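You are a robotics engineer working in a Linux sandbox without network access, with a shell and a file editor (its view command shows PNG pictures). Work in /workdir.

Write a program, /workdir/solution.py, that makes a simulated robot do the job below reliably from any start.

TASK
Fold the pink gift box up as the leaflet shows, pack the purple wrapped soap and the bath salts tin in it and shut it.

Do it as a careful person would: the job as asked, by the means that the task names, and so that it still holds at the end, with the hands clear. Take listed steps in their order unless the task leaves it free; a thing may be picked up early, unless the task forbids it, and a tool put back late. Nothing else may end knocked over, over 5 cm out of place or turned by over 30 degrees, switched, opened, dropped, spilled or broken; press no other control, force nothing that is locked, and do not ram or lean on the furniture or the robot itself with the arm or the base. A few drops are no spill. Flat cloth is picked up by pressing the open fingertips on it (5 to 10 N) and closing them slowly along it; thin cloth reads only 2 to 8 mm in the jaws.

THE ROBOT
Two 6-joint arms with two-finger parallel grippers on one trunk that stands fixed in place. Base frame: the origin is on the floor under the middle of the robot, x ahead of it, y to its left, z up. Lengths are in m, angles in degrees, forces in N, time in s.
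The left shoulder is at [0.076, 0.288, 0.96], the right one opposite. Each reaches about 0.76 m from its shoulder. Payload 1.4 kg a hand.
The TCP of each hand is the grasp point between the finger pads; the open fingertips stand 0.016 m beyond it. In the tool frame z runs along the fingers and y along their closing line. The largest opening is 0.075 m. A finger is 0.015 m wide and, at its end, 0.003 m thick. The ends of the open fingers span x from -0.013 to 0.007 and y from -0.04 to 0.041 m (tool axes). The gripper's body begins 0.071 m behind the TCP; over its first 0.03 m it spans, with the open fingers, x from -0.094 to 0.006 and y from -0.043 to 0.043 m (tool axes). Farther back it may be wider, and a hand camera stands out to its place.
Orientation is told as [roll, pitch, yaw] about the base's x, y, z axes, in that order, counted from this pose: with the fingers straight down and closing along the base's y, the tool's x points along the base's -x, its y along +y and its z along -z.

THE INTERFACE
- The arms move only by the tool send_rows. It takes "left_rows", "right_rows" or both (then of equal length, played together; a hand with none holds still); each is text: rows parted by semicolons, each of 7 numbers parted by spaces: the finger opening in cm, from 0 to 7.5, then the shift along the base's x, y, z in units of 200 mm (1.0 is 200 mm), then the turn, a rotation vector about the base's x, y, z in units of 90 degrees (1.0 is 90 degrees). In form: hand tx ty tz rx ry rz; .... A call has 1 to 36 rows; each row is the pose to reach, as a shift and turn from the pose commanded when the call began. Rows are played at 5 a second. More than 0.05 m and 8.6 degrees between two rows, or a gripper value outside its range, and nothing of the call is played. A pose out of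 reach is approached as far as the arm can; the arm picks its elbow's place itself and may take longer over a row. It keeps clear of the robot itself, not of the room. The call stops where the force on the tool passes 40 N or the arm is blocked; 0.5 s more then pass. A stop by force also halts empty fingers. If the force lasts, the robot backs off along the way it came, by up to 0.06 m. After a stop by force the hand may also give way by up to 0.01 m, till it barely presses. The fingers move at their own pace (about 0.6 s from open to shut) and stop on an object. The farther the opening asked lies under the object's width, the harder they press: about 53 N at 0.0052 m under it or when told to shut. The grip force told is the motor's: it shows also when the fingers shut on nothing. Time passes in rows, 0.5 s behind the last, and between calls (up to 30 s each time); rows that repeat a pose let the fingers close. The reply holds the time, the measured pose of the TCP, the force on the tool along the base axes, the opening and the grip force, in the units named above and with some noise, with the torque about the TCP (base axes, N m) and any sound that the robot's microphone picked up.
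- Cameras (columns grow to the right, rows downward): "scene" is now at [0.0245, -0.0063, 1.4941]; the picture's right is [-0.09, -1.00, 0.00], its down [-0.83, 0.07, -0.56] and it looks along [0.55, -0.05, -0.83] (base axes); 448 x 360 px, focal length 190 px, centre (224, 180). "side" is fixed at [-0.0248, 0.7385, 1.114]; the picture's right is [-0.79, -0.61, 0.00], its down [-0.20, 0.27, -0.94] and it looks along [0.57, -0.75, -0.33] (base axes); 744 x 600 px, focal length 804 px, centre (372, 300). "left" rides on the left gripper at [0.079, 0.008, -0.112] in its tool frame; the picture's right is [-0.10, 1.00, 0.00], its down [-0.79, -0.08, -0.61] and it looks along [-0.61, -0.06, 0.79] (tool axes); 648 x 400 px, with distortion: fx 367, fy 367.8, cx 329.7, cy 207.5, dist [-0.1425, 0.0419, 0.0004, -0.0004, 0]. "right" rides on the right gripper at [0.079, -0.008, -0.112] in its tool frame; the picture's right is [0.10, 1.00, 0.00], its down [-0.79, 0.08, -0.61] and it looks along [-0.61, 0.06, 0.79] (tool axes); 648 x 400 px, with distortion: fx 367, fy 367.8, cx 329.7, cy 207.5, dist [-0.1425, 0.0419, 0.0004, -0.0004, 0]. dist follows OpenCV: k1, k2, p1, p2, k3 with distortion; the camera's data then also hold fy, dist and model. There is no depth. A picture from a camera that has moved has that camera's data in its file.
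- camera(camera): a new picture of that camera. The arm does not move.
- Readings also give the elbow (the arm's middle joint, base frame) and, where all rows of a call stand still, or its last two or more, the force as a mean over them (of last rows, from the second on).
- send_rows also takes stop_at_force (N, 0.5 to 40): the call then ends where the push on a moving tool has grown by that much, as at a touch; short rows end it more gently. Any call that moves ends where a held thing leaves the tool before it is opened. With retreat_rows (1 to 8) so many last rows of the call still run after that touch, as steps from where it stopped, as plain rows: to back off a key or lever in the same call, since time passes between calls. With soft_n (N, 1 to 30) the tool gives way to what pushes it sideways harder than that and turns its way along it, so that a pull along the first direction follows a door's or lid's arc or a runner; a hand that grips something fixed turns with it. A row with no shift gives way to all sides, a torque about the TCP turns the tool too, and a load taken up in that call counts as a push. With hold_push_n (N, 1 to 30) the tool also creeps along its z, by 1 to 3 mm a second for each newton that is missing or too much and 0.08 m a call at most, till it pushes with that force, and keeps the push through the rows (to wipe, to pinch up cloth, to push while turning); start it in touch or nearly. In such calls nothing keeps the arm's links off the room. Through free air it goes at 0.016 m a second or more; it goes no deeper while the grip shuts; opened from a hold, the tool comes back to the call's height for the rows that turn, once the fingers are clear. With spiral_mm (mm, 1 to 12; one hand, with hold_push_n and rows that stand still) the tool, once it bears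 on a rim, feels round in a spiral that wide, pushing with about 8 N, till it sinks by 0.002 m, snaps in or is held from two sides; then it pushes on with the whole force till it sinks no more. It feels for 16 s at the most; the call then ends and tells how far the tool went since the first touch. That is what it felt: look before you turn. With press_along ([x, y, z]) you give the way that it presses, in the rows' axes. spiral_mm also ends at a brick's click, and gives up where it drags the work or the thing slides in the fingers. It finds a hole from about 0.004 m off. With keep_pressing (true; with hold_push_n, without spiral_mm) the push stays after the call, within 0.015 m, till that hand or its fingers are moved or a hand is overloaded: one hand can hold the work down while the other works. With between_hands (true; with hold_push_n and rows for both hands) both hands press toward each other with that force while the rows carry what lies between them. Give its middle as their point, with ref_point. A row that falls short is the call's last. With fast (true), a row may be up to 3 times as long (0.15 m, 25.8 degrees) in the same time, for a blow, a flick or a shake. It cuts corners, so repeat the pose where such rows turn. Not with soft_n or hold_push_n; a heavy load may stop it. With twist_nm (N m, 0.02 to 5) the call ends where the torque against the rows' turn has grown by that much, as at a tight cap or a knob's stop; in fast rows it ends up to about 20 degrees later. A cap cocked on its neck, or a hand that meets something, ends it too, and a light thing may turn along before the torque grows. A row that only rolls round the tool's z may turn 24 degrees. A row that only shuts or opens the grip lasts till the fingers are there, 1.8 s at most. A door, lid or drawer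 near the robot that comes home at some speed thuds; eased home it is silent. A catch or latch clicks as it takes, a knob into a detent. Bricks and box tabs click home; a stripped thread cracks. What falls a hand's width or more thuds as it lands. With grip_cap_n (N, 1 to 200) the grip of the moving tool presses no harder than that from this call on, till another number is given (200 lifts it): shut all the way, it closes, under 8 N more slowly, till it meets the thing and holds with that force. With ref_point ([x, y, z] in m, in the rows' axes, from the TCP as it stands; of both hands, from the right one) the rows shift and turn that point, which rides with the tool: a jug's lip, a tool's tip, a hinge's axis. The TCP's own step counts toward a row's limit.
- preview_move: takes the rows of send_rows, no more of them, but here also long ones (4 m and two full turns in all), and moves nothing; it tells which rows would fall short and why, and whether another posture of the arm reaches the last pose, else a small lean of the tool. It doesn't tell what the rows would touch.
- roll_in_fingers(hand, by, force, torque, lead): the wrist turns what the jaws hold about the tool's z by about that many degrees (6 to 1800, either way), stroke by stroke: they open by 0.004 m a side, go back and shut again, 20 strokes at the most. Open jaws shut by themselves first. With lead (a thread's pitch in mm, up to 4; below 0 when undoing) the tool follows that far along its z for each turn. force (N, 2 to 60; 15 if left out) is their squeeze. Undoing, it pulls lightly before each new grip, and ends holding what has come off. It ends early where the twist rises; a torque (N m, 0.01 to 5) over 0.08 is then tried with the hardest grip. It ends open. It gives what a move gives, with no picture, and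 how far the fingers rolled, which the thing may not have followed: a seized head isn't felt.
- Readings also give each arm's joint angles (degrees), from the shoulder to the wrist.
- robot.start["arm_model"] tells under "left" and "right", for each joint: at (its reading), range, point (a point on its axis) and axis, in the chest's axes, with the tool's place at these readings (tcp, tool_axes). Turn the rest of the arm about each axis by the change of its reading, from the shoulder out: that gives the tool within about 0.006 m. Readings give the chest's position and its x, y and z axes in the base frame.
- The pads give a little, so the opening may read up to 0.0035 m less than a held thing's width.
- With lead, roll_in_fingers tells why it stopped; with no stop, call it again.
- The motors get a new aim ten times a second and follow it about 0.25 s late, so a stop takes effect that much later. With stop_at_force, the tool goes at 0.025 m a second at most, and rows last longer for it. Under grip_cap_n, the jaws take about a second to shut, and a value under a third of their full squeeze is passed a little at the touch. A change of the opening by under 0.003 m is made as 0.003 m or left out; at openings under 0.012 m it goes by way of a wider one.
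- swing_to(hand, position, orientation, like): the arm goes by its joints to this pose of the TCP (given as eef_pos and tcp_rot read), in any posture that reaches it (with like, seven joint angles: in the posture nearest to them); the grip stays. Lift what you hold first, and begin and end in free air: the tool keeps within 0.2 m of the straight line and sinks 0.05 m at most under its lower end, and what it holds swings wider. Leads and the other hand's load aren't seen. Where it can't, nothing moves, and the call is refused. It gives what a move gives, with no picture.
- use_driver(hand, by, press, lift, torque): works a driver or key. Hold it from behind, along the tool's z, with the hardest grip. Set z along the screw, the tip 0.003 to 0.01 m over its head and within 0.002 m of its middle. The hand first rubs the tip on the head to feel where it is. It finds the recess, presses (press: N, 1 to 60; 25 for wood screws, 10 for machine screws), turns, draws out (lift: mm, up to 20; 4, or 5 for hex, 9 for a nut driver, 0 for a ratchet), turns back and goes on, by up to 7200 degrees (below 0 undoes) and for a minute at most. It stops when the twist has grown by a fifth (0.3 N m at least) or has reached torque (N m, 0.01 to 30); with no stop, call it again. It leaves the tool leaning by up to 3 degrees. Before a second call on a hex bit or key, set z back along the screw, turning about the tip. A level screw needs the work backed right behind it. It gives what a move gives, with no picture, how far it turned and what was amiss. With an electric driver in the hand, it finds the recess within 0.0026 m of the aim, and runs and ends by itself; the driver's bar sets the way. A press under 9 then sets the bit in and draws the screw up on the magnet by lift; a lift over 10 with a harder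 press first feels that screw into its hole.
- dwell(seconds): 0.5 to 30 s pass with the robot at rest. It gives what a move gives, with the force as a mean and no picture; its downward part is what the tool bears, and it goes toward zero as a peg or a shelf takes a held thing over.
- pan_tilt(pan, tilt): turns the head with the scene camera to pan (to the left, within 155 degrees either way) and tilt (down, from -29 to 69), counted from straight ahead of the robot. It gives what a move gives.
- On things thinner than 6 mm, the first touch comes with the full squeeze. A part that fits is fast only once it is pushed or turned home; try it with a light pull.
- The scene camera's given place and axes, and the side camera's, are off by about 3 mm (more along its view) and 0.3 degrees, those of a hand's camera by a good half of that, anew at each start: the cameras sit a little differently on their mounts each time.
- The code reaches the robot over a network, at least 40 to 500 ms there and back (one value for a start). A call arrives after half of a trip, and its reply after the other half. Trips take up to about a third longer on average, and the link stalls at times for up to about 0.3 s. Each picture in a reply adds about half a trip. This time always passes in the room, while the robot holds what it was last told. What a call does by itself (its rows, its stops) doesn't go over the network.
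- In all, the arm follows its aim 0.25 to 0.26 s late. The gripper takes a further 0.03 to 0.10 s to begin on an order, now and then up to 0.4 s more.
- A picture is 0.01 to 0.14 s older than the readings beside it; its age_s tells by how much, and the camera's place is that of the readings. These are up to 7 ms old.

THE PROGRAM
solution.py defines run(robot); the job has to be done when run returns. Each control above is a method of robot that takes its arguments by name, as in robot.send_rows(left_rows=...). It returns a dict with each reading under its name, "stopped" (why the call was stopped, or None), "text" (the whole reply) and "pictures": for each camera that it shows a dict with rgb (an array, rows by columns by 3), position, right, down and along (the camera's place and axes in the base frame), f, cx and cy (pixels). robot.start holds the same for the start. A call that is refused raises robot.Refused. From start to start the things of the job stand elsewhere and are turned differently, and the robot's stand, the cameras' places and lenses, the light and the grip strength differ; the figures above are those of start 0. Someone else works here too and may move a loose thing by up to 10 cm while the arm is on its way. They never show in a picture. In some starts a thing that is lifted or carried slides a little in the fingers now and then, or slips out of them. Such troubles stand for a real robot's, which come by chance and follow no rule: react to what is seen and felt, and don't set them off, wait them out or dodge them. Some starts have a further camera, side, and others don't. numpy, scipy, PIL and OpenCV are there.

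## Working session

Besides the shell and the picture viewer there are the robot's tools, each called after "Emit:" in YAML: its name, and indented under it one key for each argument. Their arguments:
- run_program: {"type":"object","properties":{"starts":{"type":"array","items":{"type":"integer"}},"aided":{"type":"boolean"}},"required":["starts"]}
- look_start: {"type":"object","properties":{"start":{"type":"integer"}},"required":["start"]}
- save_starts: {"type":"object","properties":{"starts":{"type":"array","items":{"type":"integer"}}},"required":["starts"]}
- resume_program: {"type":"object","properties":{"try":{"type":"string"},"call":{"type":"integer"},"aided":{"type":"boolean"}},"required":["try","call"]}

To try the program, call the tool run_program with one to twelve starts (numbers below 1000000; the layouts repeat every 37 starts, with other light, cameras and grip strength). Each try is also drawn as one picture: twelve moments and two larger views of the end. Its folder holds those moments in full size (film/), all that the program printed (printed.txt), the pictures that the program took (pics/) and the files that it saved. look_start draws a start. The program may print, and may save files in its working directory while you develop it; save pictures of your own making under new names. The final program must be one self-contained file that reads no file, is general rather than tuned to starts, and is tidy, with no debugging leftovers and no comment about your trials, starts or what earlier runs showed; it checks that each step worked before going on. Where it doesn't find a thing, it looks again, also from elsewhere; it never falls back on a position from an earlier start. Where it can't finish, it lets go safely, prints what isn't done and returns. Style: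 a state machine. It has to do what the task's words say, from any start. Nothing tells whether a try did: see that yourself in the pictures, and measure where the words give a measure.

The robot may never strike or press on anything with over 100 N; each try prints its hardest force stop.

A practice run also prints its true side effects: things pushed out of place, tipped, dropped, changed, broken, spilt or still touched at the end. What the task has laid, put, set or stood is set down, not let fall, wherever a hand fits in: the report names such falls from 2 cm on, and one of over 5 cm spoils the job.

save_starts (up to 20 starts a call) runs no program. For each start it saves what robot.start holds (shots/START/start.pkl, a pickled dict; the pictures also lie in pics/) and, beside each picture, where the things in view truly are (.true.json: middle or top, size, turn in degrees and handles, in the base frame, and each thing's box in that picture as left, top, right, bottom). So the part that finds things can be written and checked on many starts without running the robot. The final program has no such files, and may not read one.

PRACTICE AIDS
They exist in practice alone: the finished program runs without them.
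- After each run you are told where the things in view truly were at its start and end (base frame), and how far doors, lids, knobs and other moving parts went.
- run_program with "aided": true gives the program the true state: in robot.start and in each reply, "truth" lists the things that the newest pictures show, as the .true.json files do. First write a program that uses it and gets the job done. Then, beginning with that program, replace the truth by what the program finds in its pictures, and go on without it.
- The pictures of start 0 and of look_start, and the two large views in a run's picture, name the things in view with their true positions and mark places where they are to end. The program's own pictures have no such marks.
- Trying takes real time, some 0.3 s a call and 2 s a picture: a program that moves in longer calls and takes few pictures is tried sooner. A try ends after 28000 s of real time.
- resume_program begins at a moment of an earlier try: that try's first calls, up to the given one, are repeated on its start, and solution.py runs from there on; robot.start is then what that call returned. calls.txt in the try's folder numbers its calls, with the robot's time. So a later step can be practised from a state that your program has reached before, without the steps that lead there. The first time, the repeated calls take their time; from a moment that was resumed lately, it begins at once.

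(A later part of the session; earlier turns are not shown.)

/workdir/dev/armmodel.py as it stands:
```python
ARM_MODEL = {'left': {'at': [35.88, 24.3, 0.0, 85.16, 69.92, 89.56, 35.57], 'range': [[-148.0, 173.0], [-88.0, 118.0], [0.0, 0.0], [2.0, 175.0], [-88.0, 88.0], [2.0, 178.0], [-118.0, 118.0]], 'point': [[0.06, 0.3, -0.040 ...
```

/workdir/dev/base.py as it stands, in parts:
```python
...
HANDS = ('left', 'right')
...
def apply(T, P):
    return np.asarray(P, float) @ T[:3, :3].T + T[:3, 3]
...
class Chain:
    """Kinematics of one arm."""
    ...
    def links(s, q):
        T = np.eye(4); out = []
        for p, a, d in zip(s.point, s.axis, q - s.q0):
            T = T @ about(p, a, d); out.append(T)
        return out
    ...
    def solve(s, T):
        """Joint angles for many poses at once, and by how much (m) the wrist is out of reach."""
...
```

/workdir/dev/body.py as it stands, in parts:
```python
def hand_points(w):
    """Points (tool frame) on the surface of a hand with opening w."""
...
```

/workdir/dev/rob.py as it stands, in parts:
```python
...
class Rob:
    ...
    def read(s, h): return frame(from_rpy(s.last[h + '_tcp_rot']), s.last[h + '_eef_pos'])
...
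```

```bash
cd /workdir; cat dev/prim.py dev/body.py
```

```text
def hand(H, phi, tau, flip, p, at=TIP):
    """Hand in the plane that stands at phi on the crease H, tilted along the crease by tau; its point `at` at p (mm, crease frame)."""
    F = bend(phi)[:3, :3]; t = np.radians(tau)
    z = -(np.cos(t) * F[:, 0] + np.sin(t) * F[:, 1]); y = flip * F[:, 2]
    R = H[:3, :3] @ np.array([np.cross(y, z), y, z]).T
    return frame(R, apply(H, np.array(p, float) / 1000) - R @ at)
def outer(flip, w): return TIP + [0, -flip * w / 2, 0]
def polar(r, a, y=0, off=0):
    a = np.radians(a); return (r * np.cos(a) - off * np.sin(a), y, r * np.sin(a) + off * np.cos(a))
class Job(Rob):
    def go(s, h, *g, **k): return s.move({h: list(g)}, **{'quiet': True, **k})
    def look(s, label=None, cam='side'):
        s.shoot(cam, label); s.A = {k: t['now'] for k, t in s.truth.items() if 'now' in t}
        t = s.truth['pink gift box']
        return f"{s.angles()} | box {fm(apply(inv(s.B), t['centre']) * 1000)} {t['yaw']:.0f} {t['tilt'] or ''}"
    def rebox(s):
        s.look(); s.shoot('scene'); s.A = {k: t['now'] for k, t in s.truth.items() if 'now' in t}
        t = s.truth['pink gift box']; c = np.array(t['centre']); a = np.radians(t['yaw']); B = flat(c[0], c[1], a)
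        m, r = [np.zeros(3)], [c]
        for k, t in s.truth.items():
            if k in ('left side', 'right side', 'front wall', 'back wall', 'lid') and 'pivot' in t:
                m.append(hinge(np.eye(4), k, s.A)[:3, 3]); r.append(t['pivot'])
        m, r = np.array(m)[:, :2] @ [1, 1j], np.array(r)[:, :2] @ [1, 1j]
        y = np.angle(np.sum((r - r.mean()) * np.conj(m - m.mean()))) if len(m) > 3 else a
        c = r.mean() - m.mean() * np.exp(1j * y)
        s.B = flat(c.real, c.imag, y); P('box', np.round([c.real, c.imag, np.degrees(y)], 4), s.angles()); return s.B
    def H(s, name, **a): return hinge(s.B, name, {**s.A, **a})
    def at_now(s, h, H, at): return apply(inv(H), apply(s.true(h), at)) * 1000
    def settle(s, h, tol=0.0006, n=4):
        T = s.aim[h]; qg, _ = s.real[h].ik(T, s.q(h))
        for i in range(n):
            if np.linalg.norm(apply(s.true(h), TIP) - apply(T, TIP)) < tol: break
            q = s.q(h); e = qg - q; qc = s.chain[h].ik(s.cmd[h], q)[0]
            same = e * (qc - q) > 0; size = np.where(same, np.clip(np.abs(qc - q), 0.6 * LAG, 1.5 * LAG), 0.8 * LAG)
            s.lag[h] = np.where(np.abs(e) > np.radians(0.04), np.sign(e) * size, 0.5 * (qc - q))
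            s.go(h, T, hold=0)
    def hold(s, h, p, yaw, lean, f=22, high=90):
        s.at[h] = TIP
        s.go(h, dict(T=tool(s.B, (*p, high), yaw, lean), grip=0.0), tool(s.B, (*p, 12), yaw, lean))
        s.go(h, tool(s.B, (*p, 1.5), yaw, lean), dict(push=-f * EZ), step=0.005)
    def unhold(s, h, up=0.1):
        s.go(h, dict(push=np.zeros(3)), frame(p=EZ * up) @ s.aim[h])
    def lift(s, h, H, r, y, flip, w=0.04, phi=85, tau=0, top=45, f=6, fp=0.6, down=4):
        F = lambda x, z: H[:3, :3] @ [x, 0, z]
        at = s.at[h] = outer(flip, w); now = lambda: s.at_now(h, H, at)
        t = lambda x, z, p=phi: hand(H, p, tau, flip, (x, y, z), at)
        s.go(h, dict(T=t(r + 6, 70), grip=w), t(r + 6, 12)); s.go(h, t(r + 5, -1), dict(push=F(0, -down)), step=0.004); P('down', now().round(1))
        s.go(h, t(r - 1, -1), dict(push=F(-f - 1, -down)), step=0.003); P('catch', now().round(1))
        s.go(h, *[dict(T=t(r * np.cos(a), -1 + r * np.sin(a)), push=F(-f * np.cos(a) - fp * np.sin(a) * min(1, a / 0.3), -f * np.sin(a) + fp * np.cos(a) * min(1, a / 0.3))) for a in np.radians(np.arange(0, top + 1, 5))], step=0.006, hold=1)
        P('lift', top, now().round(1), s.look())
        a = np.radians(top)
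        s.go(h, dict(T=t((r + 12) * np.cos(a), (r + 12) * np.sin(a)), push=F(0, 0)), t(r + 12, 30), step=0.008); P('free', s.look())
    def scoop(s, h, H, a0, a1, r, y, flip, w=0.04, phi=60, tau=0, f=1.0, d=18):
        """Outer pad under the raised edge, then up along the arc."""
        F = lambda x, z: H[:3, :3] @ [x, 0, z]
        at = s.at[h] = outer(flip, w); c, n = np.cos(np.radians(phi)), np.sin(np.radians(phi))
        t = lambda x, z: hand(H, phi, tau, flip, (x, y, z), at)
        def pt(a):
            x, _, z = polar(r, a, 0, -1.5); k = min(d, (z - 1) / n); return x - k * c, z - k * n
        x, z = pt(a0)
        s.go(h, dict(T=t(x + 25, z + 25), grip=w), t(x + 12, z), step=0.01)
        s.go(h, t(x, z), *[dict(T=t(*pt(a)), push=F(-n, c) * f) for a in np.linspace(a0, a1, 8)[1:]], step=0.005, hold=1)
        P('scoop', s.at_now(h, H, at).round(1), np.round(pt(a1), 1), s.look())
        s.go(h, dict(T=t(*pt((a0 + a1) / 2)), push=F(0, 0)), t(x + 15, z + 15), t(x + 15, 70), step=0.01); P('free', s.look())
    def pinch(s, h, H, a0, phi, tau, flip, y, L=51, rg=27, w=0.05, up=50):
        """Self-aligning grasp of a flap that rests at a0; ends with the flap at phi."""
        s.at[h] = TIP
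        def pose(a, w): return hand(H, phi, tau, flip, polar(rg, a, y, 1.5), TIP + [0, flip * w / 2, 0])
        need = lambda a: ((L - rg) * np.sin(np.radians(phi - a)) + 3) / 1000
        w = max(w, need(a0) + 0.02); T = pose(a0, need(a0))
        s.go(h, dict(T=T @ frame(p=(0, 0, -up / 1000)), grip=w)); s.go(h, T, step=0.012)
        s.go(h, dict(grip=need(a0) + 0.002), hold=1)
        s.go(h, *[dict(T=pose(a, need(a)), grip=need(a) if a < phi else 0.0) for a in np.linspace(a0, phi, 4)[1:]], step=0.004, hold=3)
        s.G = inv(H @ bend(phi)) @ pose(phi, 0.003)
        if s.last['stopped']: s.go(h, dict(T=pose(phi, 0.003), grip=0.0), step=0.004, hold=3)
    def swing(s, h, H, *angles, push=-1.5 * EZ, **k):
        a0 = np.degrees(np.arctan2(*(inv(H) @ s.aim[h] @ inv(s.G))[[2, 0], 0])); a0 += 360 * (a0 < -90); path = []
        for a1 in angles:
            path += list(np.linspace(a0, a1, int(abs(a1 - a0) / 4) + 2)[1:]); a0 = a1
        s.go(h, *[dict(T=H @ bend(a) @ s.G, push=push) for a in path], **k)
    def drop(s, h, w=0.025, up=0.05):
        s.go(h, dict(grip=w, push=np.zeros(3)), hold=2); s.go(h, s.aim[h] @ frame(p=(0, 0, -up)), step=0.015)
    def wrench(s, h): return f"F {fm(s.last[h + '_force'])} M {s.last[h + '_wrist_torque']} w {s.last[h + '_grip_width'] * 1000:.1f}"
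    def carry(s, h, B, lift=0.002):
        T = s.aim[h]; U = frame(p=EZ * lift)
        s.go(h, dict(T=U @ T, push=np.zeros(3)), U @ B @ inv(s.B) @ T, B @ inv(s.B) @ T, step=0.012, astep=3); s.B = B
    def choose(s, H, angles, y, hands=HANDS, taus=range(-50, 51, 10), rg=27, flips=(1, -1)):
        best = []
        for h in hands:
            for flip in flips:
                for tau in taus:
                    T = [hand(H, a, tau, flip, polar(rg, a, y)) for a in angles]; T += [t @ frame(p=(0, 0, -0.04)) for t in T[:1]]
                    m = s.real[h].margin(T).min(); best.append((min(m, 20) - abs(tau) / 6 + 0.01 * m, m, h, tau, flip))
        _, m, h, tau, flip = max(best); P('== chose', h, tau, flip, round(m)); return h, tau, flip
    def to(s, h, T):
        """Joint-space transit at a safe height."""
        A = s.aim[h]; top = max(0.86, A[2, 3], T[2, 3]); up = lambda M: frame(M[:3, :3], (*M[:2, 3], top))
        q0, q1 = s.real[h].solve([up(A), up(T)])[0]
        s.go(h, up(A), *[s.real[h].fk(q0 + (q1 - q0) * t) for t in np.linspace(0, 1, 8)[1:]], T)
    def drag(s, h, goal, yaw, lean=(0, 0), p=(0, 0), f=8):
        s.at[h] = TIP; B = s.B; T = tool(B, (*p, 1), yaw, lean); T1 = tool(goal, (*p, 1), yaw, lean); d = T1[:3, 3] - T[:3, 3]
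        s.go(h, dict(T=tool(B, (*p, 50), yaw, lean), grip=0.075), tool(B, (*p, 10), yaw, lean)); s.go(h, T, dict(push=-f * EZ), step=0.004)
        s.go(h, dict(push=-f * EZ + 0.45 * f * unit(d)), T1, step=0.01, astep=2); s.show([h])
        s.go(h, dict(push=-0.4 * f * EZ), dict(push=0 * EZ), tool(goal, (*p, 60), yaw, lean), step=0.015)
        P('dragged', s.look(), 'goal', fm(apply(inv(B), goal[:3, 3]) * 1000)); s.rebox()
def hand_points(w):
    """Points (tool frame) on the surface of a hand with opening w."""
    pts = []
    for z, x0, x1, t in ((16, -5, 5, 3), (8, -8, 5.5, 5), (0, -11, 6, 7), (-10, -15, 6.5, 10), (-20, -20, 7, 13), (-30, -28, 7.5, 16), (-40, -38, 8, 19), (-52, -60, 8, 23), (-65, -90, 8, 27)):
        for x in np.linspace(x0, x1, 2 + int((x1 - x0) / 22)):
            for m in (1, -1): pts += [(x, m * w * 500, z), (x, m * min(w * 500 + t, 50), z)]
    pts += [(x, y, z) for x in (-94, -69, -44, -19, 6) for y in (-44, -22, 0, 22, 44) for z in (-71, -92)]
    pts += [(-44 + 30 * np.cos(a), 30 * np.sin(a), z) for a in np.arange(8) * np.pi / 4 for z in (-120, -150, -175, -197)]
    pts += [(82 + x, y, -122 + z) for x, z in ((-20, 0), (20, 0), (0, 20), (0, -20)) for y in (-22, 22)] + [(x, 0, -126) for x in (0, 20, 40)]
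    return np.array(pts) / 1000
```

Emit:
run_program:
  starts: [0]
  aided: true

```text
start 0: the program ran to its end; ended at 140 s after 902 calls; force stops 0; side effects: none; picture: runs/030_start0/film.png
truly, at the start (base frame, m): pink gift box middle [0.462, 0.098, 0.721], turned -14.0 degrees; purple wrapped soap middle [0.556, -0.25, 0.734], turned -80.0 degrees; pink gift box inside top [0.463, 0.1, 0.723], turned -14.0 degrees; bath salts tin middle [0.47, -0.258, 0.734], turned -84.0 degrees; pink gift box left side middle [0.358, 0.124, 0.721], turned to -0.0 degrees (shut 90.0, open 0.0); pink gift box left front ear middle [0.335, 0.029, 0.721], turned to -0.0 degrees (shut 90.0, open 0.0); pink gift box front wall middle [0.439, 0.004, 0.721], turned to -0.0 degrees (shut 90.0, open 0.0); pink gift box left back ear middle [0.381, 0.218, 0.721], turned to 0.0 degrees (shut 90.0, open 0.0); pink gift box wall top middle [0.432, -0.024, 0.721], turned to -0.0 degrees (shut 90.0, open 0.0); pink gift box inner wall middle [0.426, -0.052, 0.721], turned to -0.0 degrees (shut 90.0, open 0.0); pink gift box back wall middle [0.485, 0.193, 0.721], turned to -0.0 degrees (shut 90.0, open 0.0); pink gift box right side middle [0.566, 0.073, 0.721], turned to -0.0 degrees (shut 90.0, open 0.0); pink gift box right front ear middle [0.543, -0.021, 0.721], turned to -0.0 degrees (shut 90.0, open 0.0); pink gift box left lid wing middle [0.414, 0.308, 0.721], turned to 0.0 degrees (shut 90.0, open 0.0); pink gift box lid middle [0.507, 0.282, 0.721], turned to 0.0 degrees (shut 90.0, open 0.0); pink gift box right back ear middle [0.589, 0.167, 0.721], turned to 0.0 degrees (shut 90.0, open 0.0)
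truly, at the end (base frame, m): pink gift box middle [0.462, 0.098, 0.721], turned -14.0 degrees; purple wrapped soap middle [0.556, -0.25, 0.734], turned -80.0 degrees; pink gift box inside top [0.463, 0.1, 0.723], turned -14.0 degrees; bath salts tin middle [0.47, -0.258, 0.734], turned -84.0 degrees; pink gift box left lid wing middle [0.414, 0.308, 0.721], turned to 0.0 degrees (shut 90.0, open 0.0); pink gift box lid flap middle [0.527, 0.367, 0.721], turned to 0.0 degrees (shut 90.0, open 0.0); pink gift box left back ear middle [0.381, 0.218, 0.721], turned to 0.0 degrees (shut 90.0, open 0.0); pink gift box lid middle [0.507, 0.282, 0.721], turned to 0.0 degrees (shut 90.0, open 0.0); black soap tray middle [0.513, -0.254, 0.724], turned -84.0 degrees; pink gift box back wall middle [0.485, 0.193, 0.721], turned to -0.0 degrees (shut 90.0, open 0.0); pink gift box left side middle [0.358, 0.124, 0.721], turned to -0.0 degrees (shut 90.0, open 0.0); pink gift box right lid wing middle [0.601, 0.263, 0.721], turned to 0.0 degrees (shut 90.0, open 0.0); pink gift box right back ear middle [0.589, 0.167, 0.721], turned to 0.0 degrees (shut 90.0, open 0.0); pink gift box inner wall middle [0.426, -0.052, 0.721], turned to -0.0 degrees (shut 90.0, open 0.0)
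truly, parts that move: pink gift box left side turns from 90 (shut) to 0 (open) degrees: -0 at the start, -0 to -0 on the way, -0 at the end; pink gift box left front ear turns from 90 (shut) to 0 (open) degrees: -0 at the start, -0 to -0 on the way, -0 at the end; pink gift box front wall turns from 90 (shut) to 0 (open) degrees: -0 at the start, -0 to -0 on the way, -0 at the end; pink gift box left back ear turns from 90 (shut) to 0 (open) degrees: 0 at the start, 0 to 0 on the way, 0 at the end; pink gift box wall top turns from 90 (shut) to 0 (open) degrees: -0 at the start, -0 to -0 on the way, -0 at the end; pink gift box inner wall turns from 90 (shut) to 0 (open) degrees: -0 at the start, -0 to -0 on the way, -0 at the end; pink gift box back wall turns from 90 (shut) to 0 (open) degrees: -0 at the start, -0 to -0 on the way, -0 at the end; pink gift box right side turns from 90 (shut) to 0 (open) degrees: -0 at the start, -0 to -0 on the way, -0 at the end
```

```bash
cd /workdir; ls runs | tail -2; cat dev/flatfit.py; cat dev/t5.py; cat dev/dry.py; cat dev/armmodel.py | cut -c1-1800
```

```text
029_start0
030_start0
HALF = np.array([(0,-177.5),(28,-177.5),(28.5,-180),(60.5,-180),(61,-177.5),(76,-177.5),(78,-129.3),(78.5,-122.6),(81.5,-122.6),(81.5,-68.2),
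  (84.3,-68.2),(84.3,-126.5),(121,-126.5),(131.3,-106.5),(131.3,-68.2),(132.7,-68.2),(132.7,68.2),(131.3,68.2),(131.3,106),(121,126.5),(84.3,126.5),(84.3,68.2),
  (81,68.2),(81,122.7),(77.1,122.7),(77.1,128.5),(86,131),(96,140),(105,151),(113,163),(120.5,176),(120.5,233),(77.1,248),(77.1,255.6),(72,255.6),(61,298),(0,298)]) / 1000
SLOT = np.array([(26.5,-66.5),(26.5,-61.5),(62.5,-61.5),(62.5,-66.5)]) / 1000
def edge_points(half=None, slot=None, step=0.005):
    half = HALF if half is None else half; slot = SLOT if slot is None else slot
    segs = list(zip(half[:-1], half[1:])) + list(zip(slot, np.roll(slot, -1, 0)))
    P, N, I = [], [], []
    for i, (a, b) in enumerate(segs):
        L = np.linalg.norm(b - a)
        if L < 0.008: continue
        d = (b - a) / L
        for t in np.linspace(0.003, L - 0.003, max(2, int(L / step))):
            for m in (1, -1):
                p = a + d * t
                P.append([m * p[0], p[1], 0.0015]); N.append([m * d[1], -d[0], 0]); I.append(i)
    return np.array(P), np.array(N), np.array(I)
EP, EN, EI = edge_points()
def find_edges(pic, img, uv, n, reach):
    t = np.arange(-reach - 3, reach + 3.01, 0.5)
    tan = n[:, ::-1] * [1, -1]
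    prof = sum(pic.sample(img, uv[:, None] + k * tan[:, None] + t[None, :, None] * n[:, None]) for k in (-1, 0, 1)) / 3
    g = prof[:, :-2] - prof[:, 2:]
    inner = np.minimum(prof[:, :-8], prof[:, 1:-7])
    g = g[:, 5:-5]; inner = inner[:, :g.shape[1]]; tt = t[6:-6]
    level = np.percentile(prof[:, 0], 70)
    sc = np.minimum(g / level, 0.25 + 0.1 * g / level) * np.clip((inner / level - 0.55) / 0.2, 0, 1) * np.exp(-0.5 * (tt / (0.9 * reach)) ** 2)
    j = np.clip(sc.argmax(1), 1, len(tt) - 2); r = np.arange(len(j))
    for _ in range(2):
        j = np.clip(j + (g[r, j + 1] > g[r, j]).astype(int) - (g[r, j - 1] > g[r, j]), 1, len(tt) - 2)
    a, b, c = g[r, j - 1], g[r, j], g[r, j + 1]
    off = tt[j] + 0.5 * np.clip(0.5 * (a - c) / np.minimum(a - 2 * b + c, -1e-6), -1, 1)
    return off, sc[r, j] > 0.04
def fit_flat(pic, C, reaches=(24, 16, 10, 6, 4, 3, 3), prior=(0.02, 0.1)):
    """C: blank in camera's frame."""
    img = cv2.GaussianBlur(pic.rgb[..., 2].astype(np.float32), (0, 0), 0.7)
    C0 = C.copy()
    for reach in reaches:
        P = apply(C, EP); uv = pic.project(P)
        tan = pic.project(apply(C, EP + 1e-3 * np.cross(EZ, EN))) - uv
        n = tan[:, ::-1] * [1, -1]; n /= np.linalg.norm(n, axis=1)[:, None] + 1e-12
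        n *= np.sign(np.sum(n * (pic.project(apply(C, EP + 1e-3 * EN)) - uv), 1))[:, None]
        vis = pic.inside(uv, 4) & (P[:, 2] > 0.03)
        off, ok = find_edges(pic, img, uv[vis], n[vis], reach)
        idx = np.flatnonzero(vis)[ok]; tgt = (uv[vis] + off[:, None] * n[vis])[ok]; n = n[idx]
        for it in range(5):
            P = apply(C, EP[idx]); u = pic.project(P); r = np.sum((tgt - u) * n, 1)
            G = np.stack([np.sum((pic.project(P + 1e-5 * e) - u) * n, 1) / 1e-5 for e in np.eye(3)], 1)
            J = np.c_[G, np.cross(P, G)]
            sig = max(0.4, reach / 6 * (2 if it < 2 else 1))
            w = 1 / (1 + (r / sig) ** 2) ** (1 if it < 2 else 2) / (sig * 3) ** 2
            D = C @ inv(C0); e0 = np.r_[D[:3, 3], rotvec(D[:3, :3])]
            Lm = np.diag(1 / np.repeat(prior, 3) ** 2)
            H = J.T @ (J * w[:, None]) + Lm
            d = np.linalg.solve(H, J.T @ (w * r) - Lm @ e0)
            C = frame(turn(d[3:]), d[:3]) @ C
    good = np.abs(r) < 1.0
    return C, dict(n=int(good.sum()), of=int(vis.sum()), rms=float(np.sqrt(np.mean(r[good] ** 2))), idx=idx[good], tgt=tgt[good], H=H)
def draw_flat(pic, C, info=None, z=2):
    im = cv2.resize(pic.rgb[..., ::-1], None, fx=z, fy=z, interpolation=cv2.INTER_CUBIC)
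    for u in pic.project(apply(C, EP)): cv2.circle(im, tuple(int(x) for x in (u + 0.5) * z), 1, (255, 0, 0), -1)
    if info:
        for u in info['tgt']: cv2.circle(im, tuple(int(x) for x in (u + 0.5) * z), 1, (0, 160, 0), -1)
    return im
exec(open('dev/t3.py').read().split('for key,obs')[0]); exec(open('dev/flatfit.py').read())
log=pickle.load(open('runs/012_start0/log.pkl','rb'))
for key,obs in data.items():
    ch=mk(obs[0]['ch']); obs=[o for o in obs if o['n']>100]
    for o in obs: o['q'],_=ch.ik(o['tool'],o['q'])
    Mm=obs[0]['M']
    def res(x,raw=False):
        out=[]
        for o in obs:
            T=ch.fk(o['q']+x[:6])@frame(turn(x[9:12]),x[6:9])
            Bx=o['B']@frame(turn(x[15:18]),x[12:15])
            out.append(gap(T,Bx@inv(o['C'])@inv(Mm)))
        out=np.array(out)
        if raw: return out
        return np.r_[(out/np.repeat([0.0007,0.003],3)).ravel(),x[:6]/0.05,x[6:9]/0.002,x[9:12]/0.005,x[12:15]/0.02,x[15:18]/0.03]
    x=least_squares(res,np.zeros(18),loss='soft_l1').x; r=res(x,True)
    print(key,'rms',(r[:,:3].std(0)*1000).round(1),np.degrees(r[:,3:].std(0)).round(2),'dq',np.degrees(x[:6]).round(1),'mount',(x[6:9]*1000).round(1),np.degrees(x[9:12]).round(1),'blank',(x[12:15]*1000).round(1),np.degrees(x[15:18]).round(2))
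    if key==(0,'left'):
        print(np.degrees([o['q'] for o in obs]).round(0))
        B=obs[0]['B']@frame(turn(x[15:18]),x[12:15])
        for name,k,r,cmd in log:
            if name=='camera' and k['camera']=='left':
                st=r['state']; T=frame(from_rpy(st['left_tcp_rot']),st['left_eef_pos']); q,_=ch.ik(T,np.radians(st['left_joint angles'])[ch.used])
                Tt=ch.fk(q+x[:6])@frame(turn(x[9:12]),x[6:9]); print(apply(inv(B)@Tt,[0,-.03,.016])*1000)
import sys, pickle, os, numpy as np
src = open('/workdir/solution.py').read()
os.makedirs('/tmp/dry', exist_ok=True); os.chdir('/tmp/dry')
g = {}; exec(compile(src, 'solution.py', 'exec'), g)
import json
class Fake:
    def __init__(s, start):
        s.start = dict(start); s.st = {k: v for k, v in start.items() if k not in ('pictures',)}; s.pics = start['pictures']
        s.ch = {h: g['Chain'](g['ARM_MODEL'][h], np.array([0, 0, 0.96])) for h in g['HANDS']}
        s.T = {h: g['frame'](g['from_rpy'](start[h + '_tcp_rot']), start[h + '_eef_pos']) for h in g['HANDS']}
        s.q = {h: np.radians(start[h + '_joint angles'])[s.ch[h].used] for h in g['HANDS']}
        s.rows = 0
    def put(s, h, T):
        s.q[h], e = s.ch[h].ik(T, s.q[h]); s.T[h] = T
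        s.st[h + '_eef_pos'] = T[:3, 3].tolist(); s.st[h + '_tcp_rot'] = g['to_rpy'](T[:3, :3]).tolist(); s.st[h + '_joint angles'] = np.insert(np.degrees(s.q[h]), 2, 0).tolist()
    def reply(s): return {**s.st, 'stopped': None, 'text': ''}
    def send_rows(s, left_rows=None, right_rows=None, **k):
        for h, rows in (('left', left_rows), ('right', right_rows)):
            if not rows: continue
            A = s.T[h]; Q = []
            for r in rows.split(';'):
                v = np.array(r.split(), float); T = g['frame'](g['turn'](v[4:] * np.pi / 2) @ A[:3, :3], A[:3, 3] + v[1:4] * 0.2)
                d = g['gap'](T, s.T[h])
                if np.linalg.norm(d[:3]) > 0.05 or np.degrees(np.linalg.norm(d[3:])) > 8.6: g['P']('ROW TOO LONG', h, d)
                s.put(h, T); s.st[h + '_grip_width'] = v[0] / 100; s.rows += 1; Q.append(np.degrees(s.q[h]))
            if '-q' in sys.argv: g['P']('   q', h, Q[-1].round(0))
        return s.reply()
    def swing_to(s, hand, position, orientation, **k): s.put(hand, g['frame'](g['from_rpy'](orientation), position)); return s.reply()
    def dwell(s, **k): return s.reply()
    def pan_tilt(s, **k): return s.reply()
    def camera(s, camera): return dict(pictures={camera: s.pics[camera]}, text='', truth=s.st['truth'])
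st = pickle.load(open('/workdir/shots/0/start.pkl', 'rb'))
tr = {}
for c in ('scene', 'side', 'left'):
    d = json.load(open(f'/workdir/shots/0/pics/000_{c}.true.json'))
    for t in (d if isinstance(d, list) else d['things']): tr[t['name']] = t
st['truth'] = list(tr.values())
if os.environ.get('FROM'):
    run, n = os.environ['FROM'].split(':'); log = pickle.load(open(f'/workdir/runs/{run}/log.pkl', 'rb'))
    for name, k, r, cmd in log[:int(n)]:
        for t in r.get('truth', []): tr[t['name']] = t
        if 'left_eef_pos' in r: st.update({a: b for a, b in r.items() if a not in ('pic', 'state')})
    st['truth'] = list(tr.values())
f = Fake(st); g['run'](f); g['OUT'].close()
for l in open('out.txt'):
    if '-v' in sys.argv or 'UNREACH' in l or 'TOO LONG' in l or l.startswith('   q') or l.startswith('=='): print(l.rstrip()[:200])
print('rows', f.rows)
ARM_MODEL = {'left': {'at': [35.88, 24.3, 0.0, 85.16, 69.92, 89.56, 35.57], 'range': [[-148.0, 173.0], [-88.0, 118.0], [0.0, 0.0], [2.0, 175.0], [-88.0, 88.0], [2.0, 178.0], [-118.0, 118.0]], 'point': [[0.06, 0.3, -0.0409], [0.0762, 0.2883, 0.0], [0.0762, 0.2883, 0.0], [0.1642, 0.2246, 0.2406], [0.3676, 0.0775, 0.2155], [0.4002, 0.0539, 0.142], [0.3684, 0.0766, 0.1062]], 'axis': [[0.0, 0.0, -1.0], [0.5861, 0.8102, 0.0], [0.0, 0.0, 0.0], [0.5861, 0.8102, 0.0], [0.5861, 0.8102, 0.0], [0.8102, -0.5861, 0.0107], [-0.0042, 0.0125, 0.9999]], 'slides': [False, False, False, False, False, False, False], 'tcp': [0.3249, 0.0752, -0.0249], 'tool_axes': [[-1.0, 0.0055, -0.0043], [0.0056, 0.9999, -0.0124], [0.0042, -0.0125, -0.9999]]}, 'right': {'at': [-43.75, 23.88, 0.0, 85.7, 69.75, 90.5, -43.62], 'range': [[-148.0, 173.0], [-88.0, 118.0], [0.0, 0.0], [2.0, 175.0], [-88.0, 88.0], [2.0, 178.0], [-118.0, 118.0]], 'point': [[0.06, -0.3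, -0.0409], [0.0745, -0.3138, 0.0], [0.0745, -0.3138, 0.0], [0.1517, -0.3877, 0.2414], [0.3329, -0.5612, 0.2159], [0.3621, -0.5892, 0.1423], [0.3336, -0.5624, 0.1066]], 'axis': [[0.0, 0.0, 1.0], [0.6915, 0.7224, 0.0], [0.0, 0.0, 0.0], [0.6915, 0.7224, 0.0], [0.6915, 0.7224, 0.0], [-0.7224, 0.6914, -0.0118], [0.0025, -0.0145, -0.9999]], 'slides': [False, False, False, False, False, False, False], 'tcp': [0.29, -0.5642, -0.0245], 'tool_axes': [[-1.0, 0.0022, -0.0025], [0.0022, 0.9999, -0.0145], [0.0025, -0.0145, -0.9999]]}}
```

```bash
cd /workdir; cat > /tmp/a.py <<'E'
import pickle,collections,re
out,cmd=pickle.load(open('runs/030_start0/prev.pkl','rb'))
c=collections.Counter(); ex={}
for p,t in out:
    k=(len(p),re.sub(r'[-\d.]+','#',t)[:260]); c[k]+=1; ex[k]=t
for k,n in c.most_common(14): print(n,k[0],ex[k][:420].replace('\n',' / ')); print()
E
python3 /tmp/a.py
```

```text
332 2 every row is in reach

192 1 every row is in reach

149 2 left hand would fall short: row 6 (row 6: the arm would meet the other arm; short by 0.093 m and 23.0 degrees; another posture of the arm reaches the last pose) / right hand would fall short: row 6 (row 6: the arm would meet the other arm; short by 0.071 m and 9.0 degrees; another posture of the arm reaches the last pose)

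23 2 left hand would fall short: row 6 (row 6: the arm would meet the other arm; short by 0.045 m and 8.0 degrees; another posture of the arm reaches the last pose)

19 1 left hand would fall short: row 6 (row 6: the arm would meet the robot's body; short by 0.06 m and 18.0 degrees; no clear posture reaches the last pose from here)

19 2 left hand would fall short: row 5, 6 (row 5: the arm would meet the other arm; short by 0.013 m and 2.0 degrees; another posture of the arm reaches the last pose) / right hand would fall short: row 5, 6 (row 5: the arm would meet the other arm; short by 0.01 m and 2.0 degrees; another posture of the arm reaches the last pose)

19 2 right hand would fall short: row 6 (row 6: the arm would meet the other arm; short by 0.056 m and 2.0 degrees; another posture of the arm reaches the last pose)

17 1 left hand would fall short: row 5, 6 (row 5: the arm would meet the robot's body; short by 0.015 m and 0.0 degrees; no clear posture reaches the last pose from here)

16 2 right hand would fall short: row 6 (row 6: the arm would meet the robot's body; short by 0.024 m and 11.0 degrees; no clear posture reaches the last pose from here; it does with the tool turned by [-8.0, 9.0, -9.0] degrees about the base axes)

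16 1 right hand would fall short: row 6 (row 6: the arm would meet the robot's body; short by 0.02 m and 4.0 degrees; no clear posture reaches the last pose from here)

13 1 left hand would fall short: row 6 (row 6: the arm would meet the robot's body; short by 0.025 m and 23.0 degrees; no clear posture reaches the last pose from here; it does with the tool turned by [-9.0, 4.0, -11.0] degrees about the base axes)

11 1 right hand would fall short: row 6 (row 6: the arm would meet the robot's body; short by 0.018 m and 22.0 degrees; no clear posture reaches the last pose from here; it does with the tool turned by [-22.0, 21.0, 2.0] degrees about the base axes)

10 1 right hand would fall short: row 5, 6 (row 5: the arm would meet the robot's body; short by 0.023 m and 14.0 degrees; no clear posture reaches the last pose from here)

10 2 left hand would fall short: row 6 (row 6: the arm would meet the robot's body; short by 0.007 m and 1.0 degrees; no clear posture reaches the last pose from here; it does with the tool turned by [-4.0, 14.0, -3.0] degrees about the base axes)
```

```bash
cd /workdir; cat > dev/t7.py <<'E'
import pickle,re
for f in ('base','armmodel','body'): exec(open(f'dev/{f}.py').read())
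out,cmd=pickle.load(open('runs/030_start0/prev.pkl','rb'))
ch={h:Chain(ARM_MODEL[h],np.array([0,0,0.96])) for h in HANDS}
D=[]
other=0
for paths,t in out:
    m=re.findall(r'(left|right) hand would fall short: row (\d)[^(]*\(row \d: ([^;]*);',t)
    first=min([int(x[1]) for x in m],default=7)
    why={x[0]:x[2] for x in m if int(x[1])==first}
    for r in range(min(first,6)):
        T={h:(paths[h][r] if h in paths else cmd[h]) for h in HANDS}
        D.append((T,why if r+1==first else {},list(paths)))
import collections
print(collections.Counter(w for _,y,_ in D for w in y.values()))
Q={h:ch[h].solve([d[0][h] for d in D])[0] for h in HANDS}
Ls={h:np.array([ch[h].links(q) for q in Q[h]]) for h in HANDS}
TT={h:np.array([d[0][h] for d in D]) for h in HANDS}
pickle.dump((D,Q,Ls,TT),open('/tmp/coll.pkl','wb'))
for (T,w,_),ql,qr in zip(D,Q['left'],Q['right']):
    for h,y in w.items():
        if 'meet' not in y: print(h,y,np.degrees(ql if h=='left' else qr).round(),T[h][:3,3].round(2))
print('body cases')
n=0
for (T,w,_),ql,qr in zip(D,Q['left'],Q['right']):
    for h,y in w.items():
        if 'body' in y and n<25: n+=1; print(h,np.degrees(ql if h=='left' else qr).round(),T[h][:3,3].round(2), apply(T[h],[-0.044,0,-0.167]).round(2))
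E
python3 dev/t7.py
```

```text
Counter({'the arm would meet the other arm': 424, "the arm would meet the robot's body": 138, 'joint 6 at its end (1 is at the shoulder)': 2})
right joint 6 at its end (1 is at the shoulder) [  96.  -26.  161.    3.  131. -105.] [ 0.18 -0.04  0.95]
left joint 6 at its end (1 is at the shoulder) [  71.   47.  102.   33.   98. -111.] [ 0.25 -0.05  0.73]
body cases
left [60. 61. 82. 79. 65. 13.] [0.12 0.03 0.79] [ 0.26 -0.04  0.87]
left [ 76.  46. 106.  77. 110. -92.] [0.21 0.11 0.81] [ 0.14 -0.01  0.91]
right [ 60.  14. 134.  30. 130.  88.] [ 0.26 -0.1   0.81] [ 0.19 -0.07  0.97]
right [ 38.  56. 109.  72.  85. -33.] [ 0.17 -0.22  0.78] [ 0.3  -0.12  0.84]
left [ 86.  73.  84.  70. 124. -86.] [0.21 0.03 0.71] [ 0.08 -0.07  0.78]
right [ -5. -22. 145.  48. 110.  25.] [ 0.21 -0.35  0.88] [ 0.23 -0.31  1.05]
left [ 63.  54. 141. -54. 120.  82.] [ 0.27 -0.01  0.67] [0.18 0.06 0.81]
left [  98.  -17.  158.   42.  129. -100.] [0.18 0.14 0.88] [0.04 0.16 0.99]
right [ 78.  54. 120.  33. 118. -20.] [ 0.19 -0.14  0.71] [ 0.12 -0.02  0.81]
right [ 55.  20. 152.  -9. 115. 110.] [ 0.25 -0.09  0.74] [ 0.19 -0.12  0.9 ]
left [ 68.  15. 124.  48.  90.   1.] [0.14 0.1  0.84] [0.17 0.04 1.  ]
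left [ 61.  28. 123.  45. 119.  -9.] [0.24 0.16 0.81] [0.2  0.04 0.94]
right [ 75.  49. 101.  32.  93. -10.] [0.16 0.03 0.71] [0.16 0.08 0.88]
left [ 68.  39. 156. -44. 119. -55.] [0.26 0.1  0.72] [0.14 0.1  0.85]
left [ 81.  40. 143. -16. 136. -17.] [0.22 0.08 0.73] [0.1  0.05 0.84]
right [-47. -43. 139.  71.  68. -15.] [ 0.17 -0.34  0.95] [ 0.13 -0.38  1.12]
right [ 41.  27. 136. -11.  68.  47.] [ 0.26 -0.    0.78] [ 0.29 -0.1   0.92]
left [ 52.  43. 110.  20.  87.  28.] [0.26 0.   0.72] [0.29 0.   0.89]
left [ 40. -14. 144.  39. 102.  17.] [0.21 0.2  0.86] [0.21 0.17 1.03]
right [ 63.  49. 112.  41. 136.  28.] [ 0.27 -0.13  0.75] [ 0.21 -0.01  0.85]
right [-63.  -1. 142.  71.  65.  34.] [ 0.18 -0.32  0.91] [ 0.14 -0.46  1.01]
left [ 60.  72.  65.  78.  40. -23.] [ 0.13 -0.05  0.77] [ 0.28 -0.08  0.85]
right [ 72. -44. 156.  23.  92.   0.] [ 0.13 -0.09  0.91] [ 0.1  -0.17  1.06]
left [ 64.  48. 111.  50.  96.  41.] [0.14 0.1  0.73] [0.2  0.01 0.87]
left [ -6.  32. 151. -15.  95.   4.] [0.27 0.33 0.69] [0.28 0.32 0.86]
```

```bash
cd /workdir; cat > dev/t8.py <<'E'
import pickle,re
from scipy.optimize import minimize
for f in ('base','armmodel','body'): exec(open(f'dev/{f}.py').read())
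ch={h:Chain(ARM_MODEL[h],np.array([0,0,0.96])) for h in HANDS}
D,Q,Ls,TT=pickle.load(open('/tmp/coll.pkl','rb'))
def ap(T,p): return np.einsum('nij,kj->nki',T[:,:3,:3],np.atleast_2d(p))+T[:,None,:3,3]
def spheres(h,x):
    c=ch[h]; L=Ls[h]; T=TT[h]
    wrist=c.point[5]+c.axis[5]*((c.point[4]-c.point[5])@c.axis[5])
    a5=c.axis[4]*np.sign((c.point[4]-wrist)@c.axis[4])
    up=ap(L[:,1],[c.point[1]+(c.point[2]-c.point[1])*t for t in np.linspace(0.3,1,4)])
    fo=ap(L[:,2],[c.point[2]+(c.point[3]-c.point[2])*t for t in np.linspace(0.15,0.85,4)])
    j4=ap(L[:,2],c.point[3]); j5=ap(L[:,3],wrist+a5*x[0]); wr=ap(L[:,4],wrist)
    hand=ap(T,np.array([[x[1],0,x[2]],[x[3],0,x[4]],[x[5],0,x[6]],[x[7],0,x[8]]]))
    return np.concatenate([up,fo,j4,j5,wr,hand],1), np.r_[[x[9]]*4,[x[10]]*4,x[11:18]]
x0=np.array([0.05,-0.044,-0.09,-0.015,-0.035,0,0.0,0.08,-0.12, 0.05,0.05,0.055,0.045,0.045,0.07,0.045,0.025,0.045])
arm=np.array([any('other' in y for y in d[1].values()) for d in D]); body={h:np.array(['body' in d[1].get(h,'') for d in D]) for h in HANDS}
clear=np.array([not d[1] for d in D])
def dist(x):
    (A,r),(B,_)=spheres('left',x),spheres('right',x)
    d=np.linalg.norm(A[:,:,None]-B[:,None],axis=-1)-r[:,None]-r[None]
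    return d.reshape(len(d),-1)
def loss(x):
    d=dist(x).min(1)
    return np.logaddexp(0,d[arm]/0.004).sum()+np.logaddexp(0,-d[clear]/0.004).sum()+np.sum(((x-x0)/0.03)**2)
x=minimize(loss,x0,method='L-BFGS-B').x
d=dist(x); print((x*1000).round()); m=d.min(1)
print('blocked dist pct',np.percentile(m[arm],[5,50,90,97,100]).round(3),'clear',np.percentile(m[clear],[0,0.3,1,3]).round(3), (m[arm]>0).sum(),arm.sum(),(m[clear]<0).sum())
import collections
k=d.argmin(1)[arm]; print(collections.Counter(tuple(sorted((a//15,a%15))) for a in k).most_common(12))
# body: box / cylinder
for h in HANDS:
    A,r=spheres(h,x); b=body[h]
    # candidates: trunk as vertical box front face x=a, half width w
    def bd(y):
        e=np.maximum(np.abs(A[:,6:,:2])-[y[0],y[1]],0); d1=(np.linalg.norm(e,axis=-1)-r[6:]).min(1)
        S=np.array([y[2],0.3*(1 if h=='left' else -1)]); 
        e=np.c_[np.linalg.norm(A[:,9:,:2]-S,axis=-1).ravel(),np.maximum(np.abs(A[:,9:,2]-y[4])-y[5],0).ravel()]
        d2=(np.linalg.norm(e,axis=1).reshape(len(A),-1)-y[3]-r[9:]).min(1)
        d3=(np.linalg.norm(A[:,-4:,None]-A[:,None,:4],axis=-1)-r[-4:,None]-y[6]).reshape(len(A),-1).min(1)
        return np.c_[d1,d2,d3]
    y0=np.array([0.1,0.1,0.06,0.05,0.9,0.05,0.03])
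    f=lambda y:(lambda d:np.logaddexp(0,d[b]/0.004).sum()+np.logaddexp(0,-d[clear]/0.004).sum())(bd(y).min(1))+np.sum(((y-y0)/0.1)**2)
    y=minimize(f,y0,method='Powell').x; d=bd(y); m=d.min(1)
    print(h,(y*1000).round(),np.percentile(m[b],[5,50,90,100]).round(3),np.percentile(m[clear],[0,0.3,1]).round(3),np.bincount(d.argmin(1)[b]))
    for i in np.flatnonzero(b&(m>0.01)): print('  ',np.degrees(Q[h][i]).round(),TT[h][i][:3,3].round(2),d[i].round(3))
E
python3 dev/t8.py
```

```text
[  75.  -41.  -85.  -46.  -69.   77.   -3.   77. -141.   80.   30.   51.   28.   38.   35.   46.   19.    6.]
blocked dist pct [-0.058 -0.022  0.007  0.028  0.051] clear [-0.073 -0.01   0.003  0.031] 40 239 42
[((np.int64(9), np.int64(12)), 35), ((np.int64(8), np.int64(9)), 31), ((np.int64(9), np.int64(10)), 24), ((np.int64(8), np.int64(8)), 20), ((np.int64(9), np.int64(9)), 17), ((np.int64(12), np.int64(12)), 16), ((np.int64(12), np.int64(13)), 13), ((np.int64(8), np.int64(10)), 13), ((np.int64(10), np.int64(12)), 10), ((np.int64(6), np.int64(8)), 10), ((np.int64(9), np.int64(14)), 7), ((np.int64(10), np.int64(14)), 7)]
left [138. 223. 191.  17. 796.  53.  30.] [-0.051 -0.006  0.02   0.041] [-0.051 -0.011  0.006] [62 12]
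   [ 61.  28. 123.  45. 119.  -9.] [0.24 0.16 0.81] [0.012 0.043 0.105]
   [ 52.  43. 110.  20.  87.  28.] [0.26 0.   0.72] [0.03  0.228 0.227]
   [ 27.  28. 143.  -1.  99.  48.] [0.28 0.18 0.71] [0.038 0.098 0.21 ]
   [ 67.  43. 107.  32.  94. -73.] [ 0.25 -0.    0.73] [0.013 0.244 0.274]
   [-43.  31. 133.  65.  54.   6.] [0.2  0.29 0.86] [0.031 0.02  0.05 ]
   [-21.  34. 121.  78.  86. -64.] [0.16 0.37 0.85] [0.125 0.019 0.118]
   [ 26.   6. 153.  -6.  81.  30.] [0.28 0.14 0.79] [0.015 0.104 0.162]
   [ 24. -20. 138.  57. 105.   0.] [0.21 0.28 0.91] [0.014 0.039 0.034]
   [ 31.   4. 150.  -4.  93.  14.] [0.3  0.15 0.8 ] [0.01  0.085 0.164]
   [ 42.  16. 128.  23.  34. -50.] [0.2  0.01 0.85] [0.041 0.137 0.228]
   [-71.  13. 142.  41.  83.  38.] [0.15 0.41 0.8 ] [0.108 0.012 0.1  ]
   [ 42.  40. 129.  22. 116.  55.] [0.26 0.18 0.7 ] [0.014 0.106 0.224]
   [ 64.  39. 112.  33.  91. -38.] [0.22 0.04 0.74] [0.02  0.156 0.204]
   [ 71.  65.  65.  71. 106. -41.] [ 0.25 -0.03  0.76] [0.024 0.246 0.171]
   [ 54.  70.  87.  75. 130.  71.] [0.26 0.16 0.72] [0.014 0.102 0.218]
   [ 61.  32. 121.  27.  90. -85.] [0.26 0.04 0.75] [0.02  0.214 0.258]
   [  2.  12. 169. -33.  99.  34.] [0.28 0.29 0.75] [0.016 0.015 0.194]
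   [ 50.  37. 112.  28.  93.  45.] [0.26 0.03 0.75] [0.025 0.23  0.23 ]
   [-68.  26. 148.   9.  57.  22.] [0.22 0.41 0.76] [0.121 0.01  0.117]
   [ 57.  27. 131.  -3. 127.  70.] [0.32 0.03 0.77] [0.019 0.218 0.273]
   [-30. -24. 153.  52.  87.  83.] [0.2  0.32 0.86] [0.073 0.032 0.112]
   [ 42.  25. 136.  12.  99.  67.] [0.26 0.1  0.74] [0.022 0.142 0.233]
right [137.  97.  70.  99. 796.  29.  30.] [-0.051 -0.006  0.031  0.058] [-0.051 -0.019  0.006] [40 24]
   [ 41.  27. 136. -11.  68.  47.] [ 0.26 -0.    0.78] [0.028 0.145 0.21 ]
   [-63.  -1. 142.  71.  65.  34.] [ 0.18 -0.32  0.91] [0.16  0.025 0.073]
   [-53.  38. 121.  74.  58.  47.] [ 0.24 -0.35  0.86] [0.243 0.058 0.137]
   [ 63.  38. 111.  30. 115. 109.] [0.26 0.03 0.75] [0.014 0.215 0.281]
   [ -8.   1. 148.  41.  92. -54.] [ 0.19 -0.36  0.81] [0.198 0.015 0.122]
   [ 50.  15. 129.  57.  90. -73.] [ 0.21 -0.19  0.83] [0.027 0.074 0.156]
   [ 28.  28. 149.  -2.  72.  22.] [ 0.2  -0.15  0.72] [0.043 0.018 0.153]
   [ 21.  43. 163. -59.  76.  63.] [ 0.27 -0.14  0.7 ] [0.047 0.039 0.203]
   [  55.   22.  158.  -13.  102. -101.] [ 0.26 -0.15  0.74] [0.011 0.063 0.213]
   [-31.  35. 134.  26.  33. -43.] [ 0.29 -0.3   0.77] [0.189 0.032 0.188]
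   [-51.   7. 145.  30.  72.  30.] [ 0.22 -0.39  0.81] [0.209 0.022 0.097]
   [ 49.  19. 117.  55.  76. -26.] [ 0.2  -0.11  0.85] [0.048 0.043 0.124]
   [ 63.  49. 102.  53. 101. -95.] [ 0.26 -0.06  0.74] [0.039 0.173 0.25 ]
   [-16.  28. 127.  74.  91. -34.] [ 0.15 -0.35  0.87] [0.223 0.011 0.085]
   [ 55.  17. 141. -11.  68. -98.] [0.26 0.03 0.8 ] [0.011 0.166 0.259]
   [ 53.   7. 134.  42.  92. -32.] [ 0.21 -0.16  0.83] [0.024 0.028 0.111]
   [ 35. -32. 141.  75.  95. -60.] [ 0.16 -0.29  0.93] [0.081 0.047 0.071]
   [ 54.  24. 134. -13. 104.  49.] [0.3  0.01 0.78] [0.014 0.181 0.264]
   [ 45.  71. 151. -52. 138. -86.] [ 0.29 -0.28  0.67] [0.049 0.021 0.163]
   [-45.   7. 151.  27.  74.  89.] [ 0.25 -0.36  0.8 ] [0.251 0.033 0.168]
```

```bash
cd /workdir; cat > dev/t9.py <<'E'
import pickle,re
from scipy.spatial.distance import cdist
for f in ('base','armmodel','body'): exec(open(f'dev/{f}.py').read())
ch={h:Chain(ARM_MODEL[h],np.array([0,0,0.96])) for h in HANDS}
D,Q,Ls,TT=pickle.load(open('/tmp/coll.pkl','rb'))
HP=hand_points(0.02)
def cloud(h,i):
    c=ch[h]; L=Ls[h][i]; T=TT[h][i]
    wrist=c.point[5]+c.axis[5]*((c.point[4]-c.point[5])@c.axis[5])
    a5=c.axis[4]*np.sign((c.point[4]-wrist)@c.axis[4])
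    P=[apply(T,HP),apply(L[2],[c.point[2]+(c.point[3]-c.point[2])*t for t in np.linspace(0,0.85,6)]),apply(L[2],[c.point[3]]),apply(L[3],[wrist+a5*t for t in (0.035,0.06)])]
    return np.vstack(P),np.r_[np.zeros(len(HP)),[0.035]*6,0.045,0.033,0.033]
arm=np.array([any('other' in y for y in d[1].values()) for d in D]); body={h:np.array(['body' in d[1].get(h,'') for d in D]) for h in HANDS}
clear=np.array([not d[1] for d in D])
m=[];k=[];xm=[]
for i in range(len(D)):
    (A,r),(B,_)=cloud('left',i),cloud('right',i)
    d=cdist(A,B)-r[:,None]-r; m.append(d.min()); k.append(np.unravel_index(d.argmin(),d.shape))
    xm.append([np.min(np.linalg.norm(np.maximum(np.abs(X[:,:2])-[0.12,0.15],0),axis=1)-r) for X in (A,B)])
m=np.array(m); xm=np.array(xm)
for lo in np.arange(-0.02,0.12,0.01): s=(m>=lo)&(m<lo+0.01); print(round(lo,2),(s&arm).sum(),(s&clear).sum(),'|',[((s:=(xm[:,j]>=lo)&(xm[:,j]<lo+0.01))&body[h]).sum() for j,h in enumerate(HANDS)],[(((xm[:,j]>=lo)&(xm[:,j]<lo+0.01))&clear).sum() for j,h in enumerate(HANDS)])
E
python3 dev/t9.py | sed 's/np.int64//g'
```

```text
-0.02 45 5 | [(7), (4)] [(6), (12)]
-0.01 32 11 | [(3), (4)] [(12), (21)]
0.0 24 41 | [(15), (13)] [(18), (39)]
0.01 13 40 | [(6), (3)] [(24), (28)]
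0.02 4 33 | [(4), (2)] [(30), (45)]
0.03 4 45 | [(2), (3)] [(36), (55)]
0.04 2 40 | [(2), (2)] [(54), (66)]
0.05 1 38 | [(1), (0)] [(63), (95)]
0.06 0 54 | [(3), (1)] [(99), (118)]
0.07 0 44 | [(1), (0)] [(102), (156)]
0.08 0 43 | [(0), (0)] [(171), (159)]
0.09 0 39 | [(0), (1)] [(187), (224)]
0.1 0 42 | [(0), (0)] [(247), (270)]
0.11 0 37 | [(0), (1)] [(315), (302)]
```

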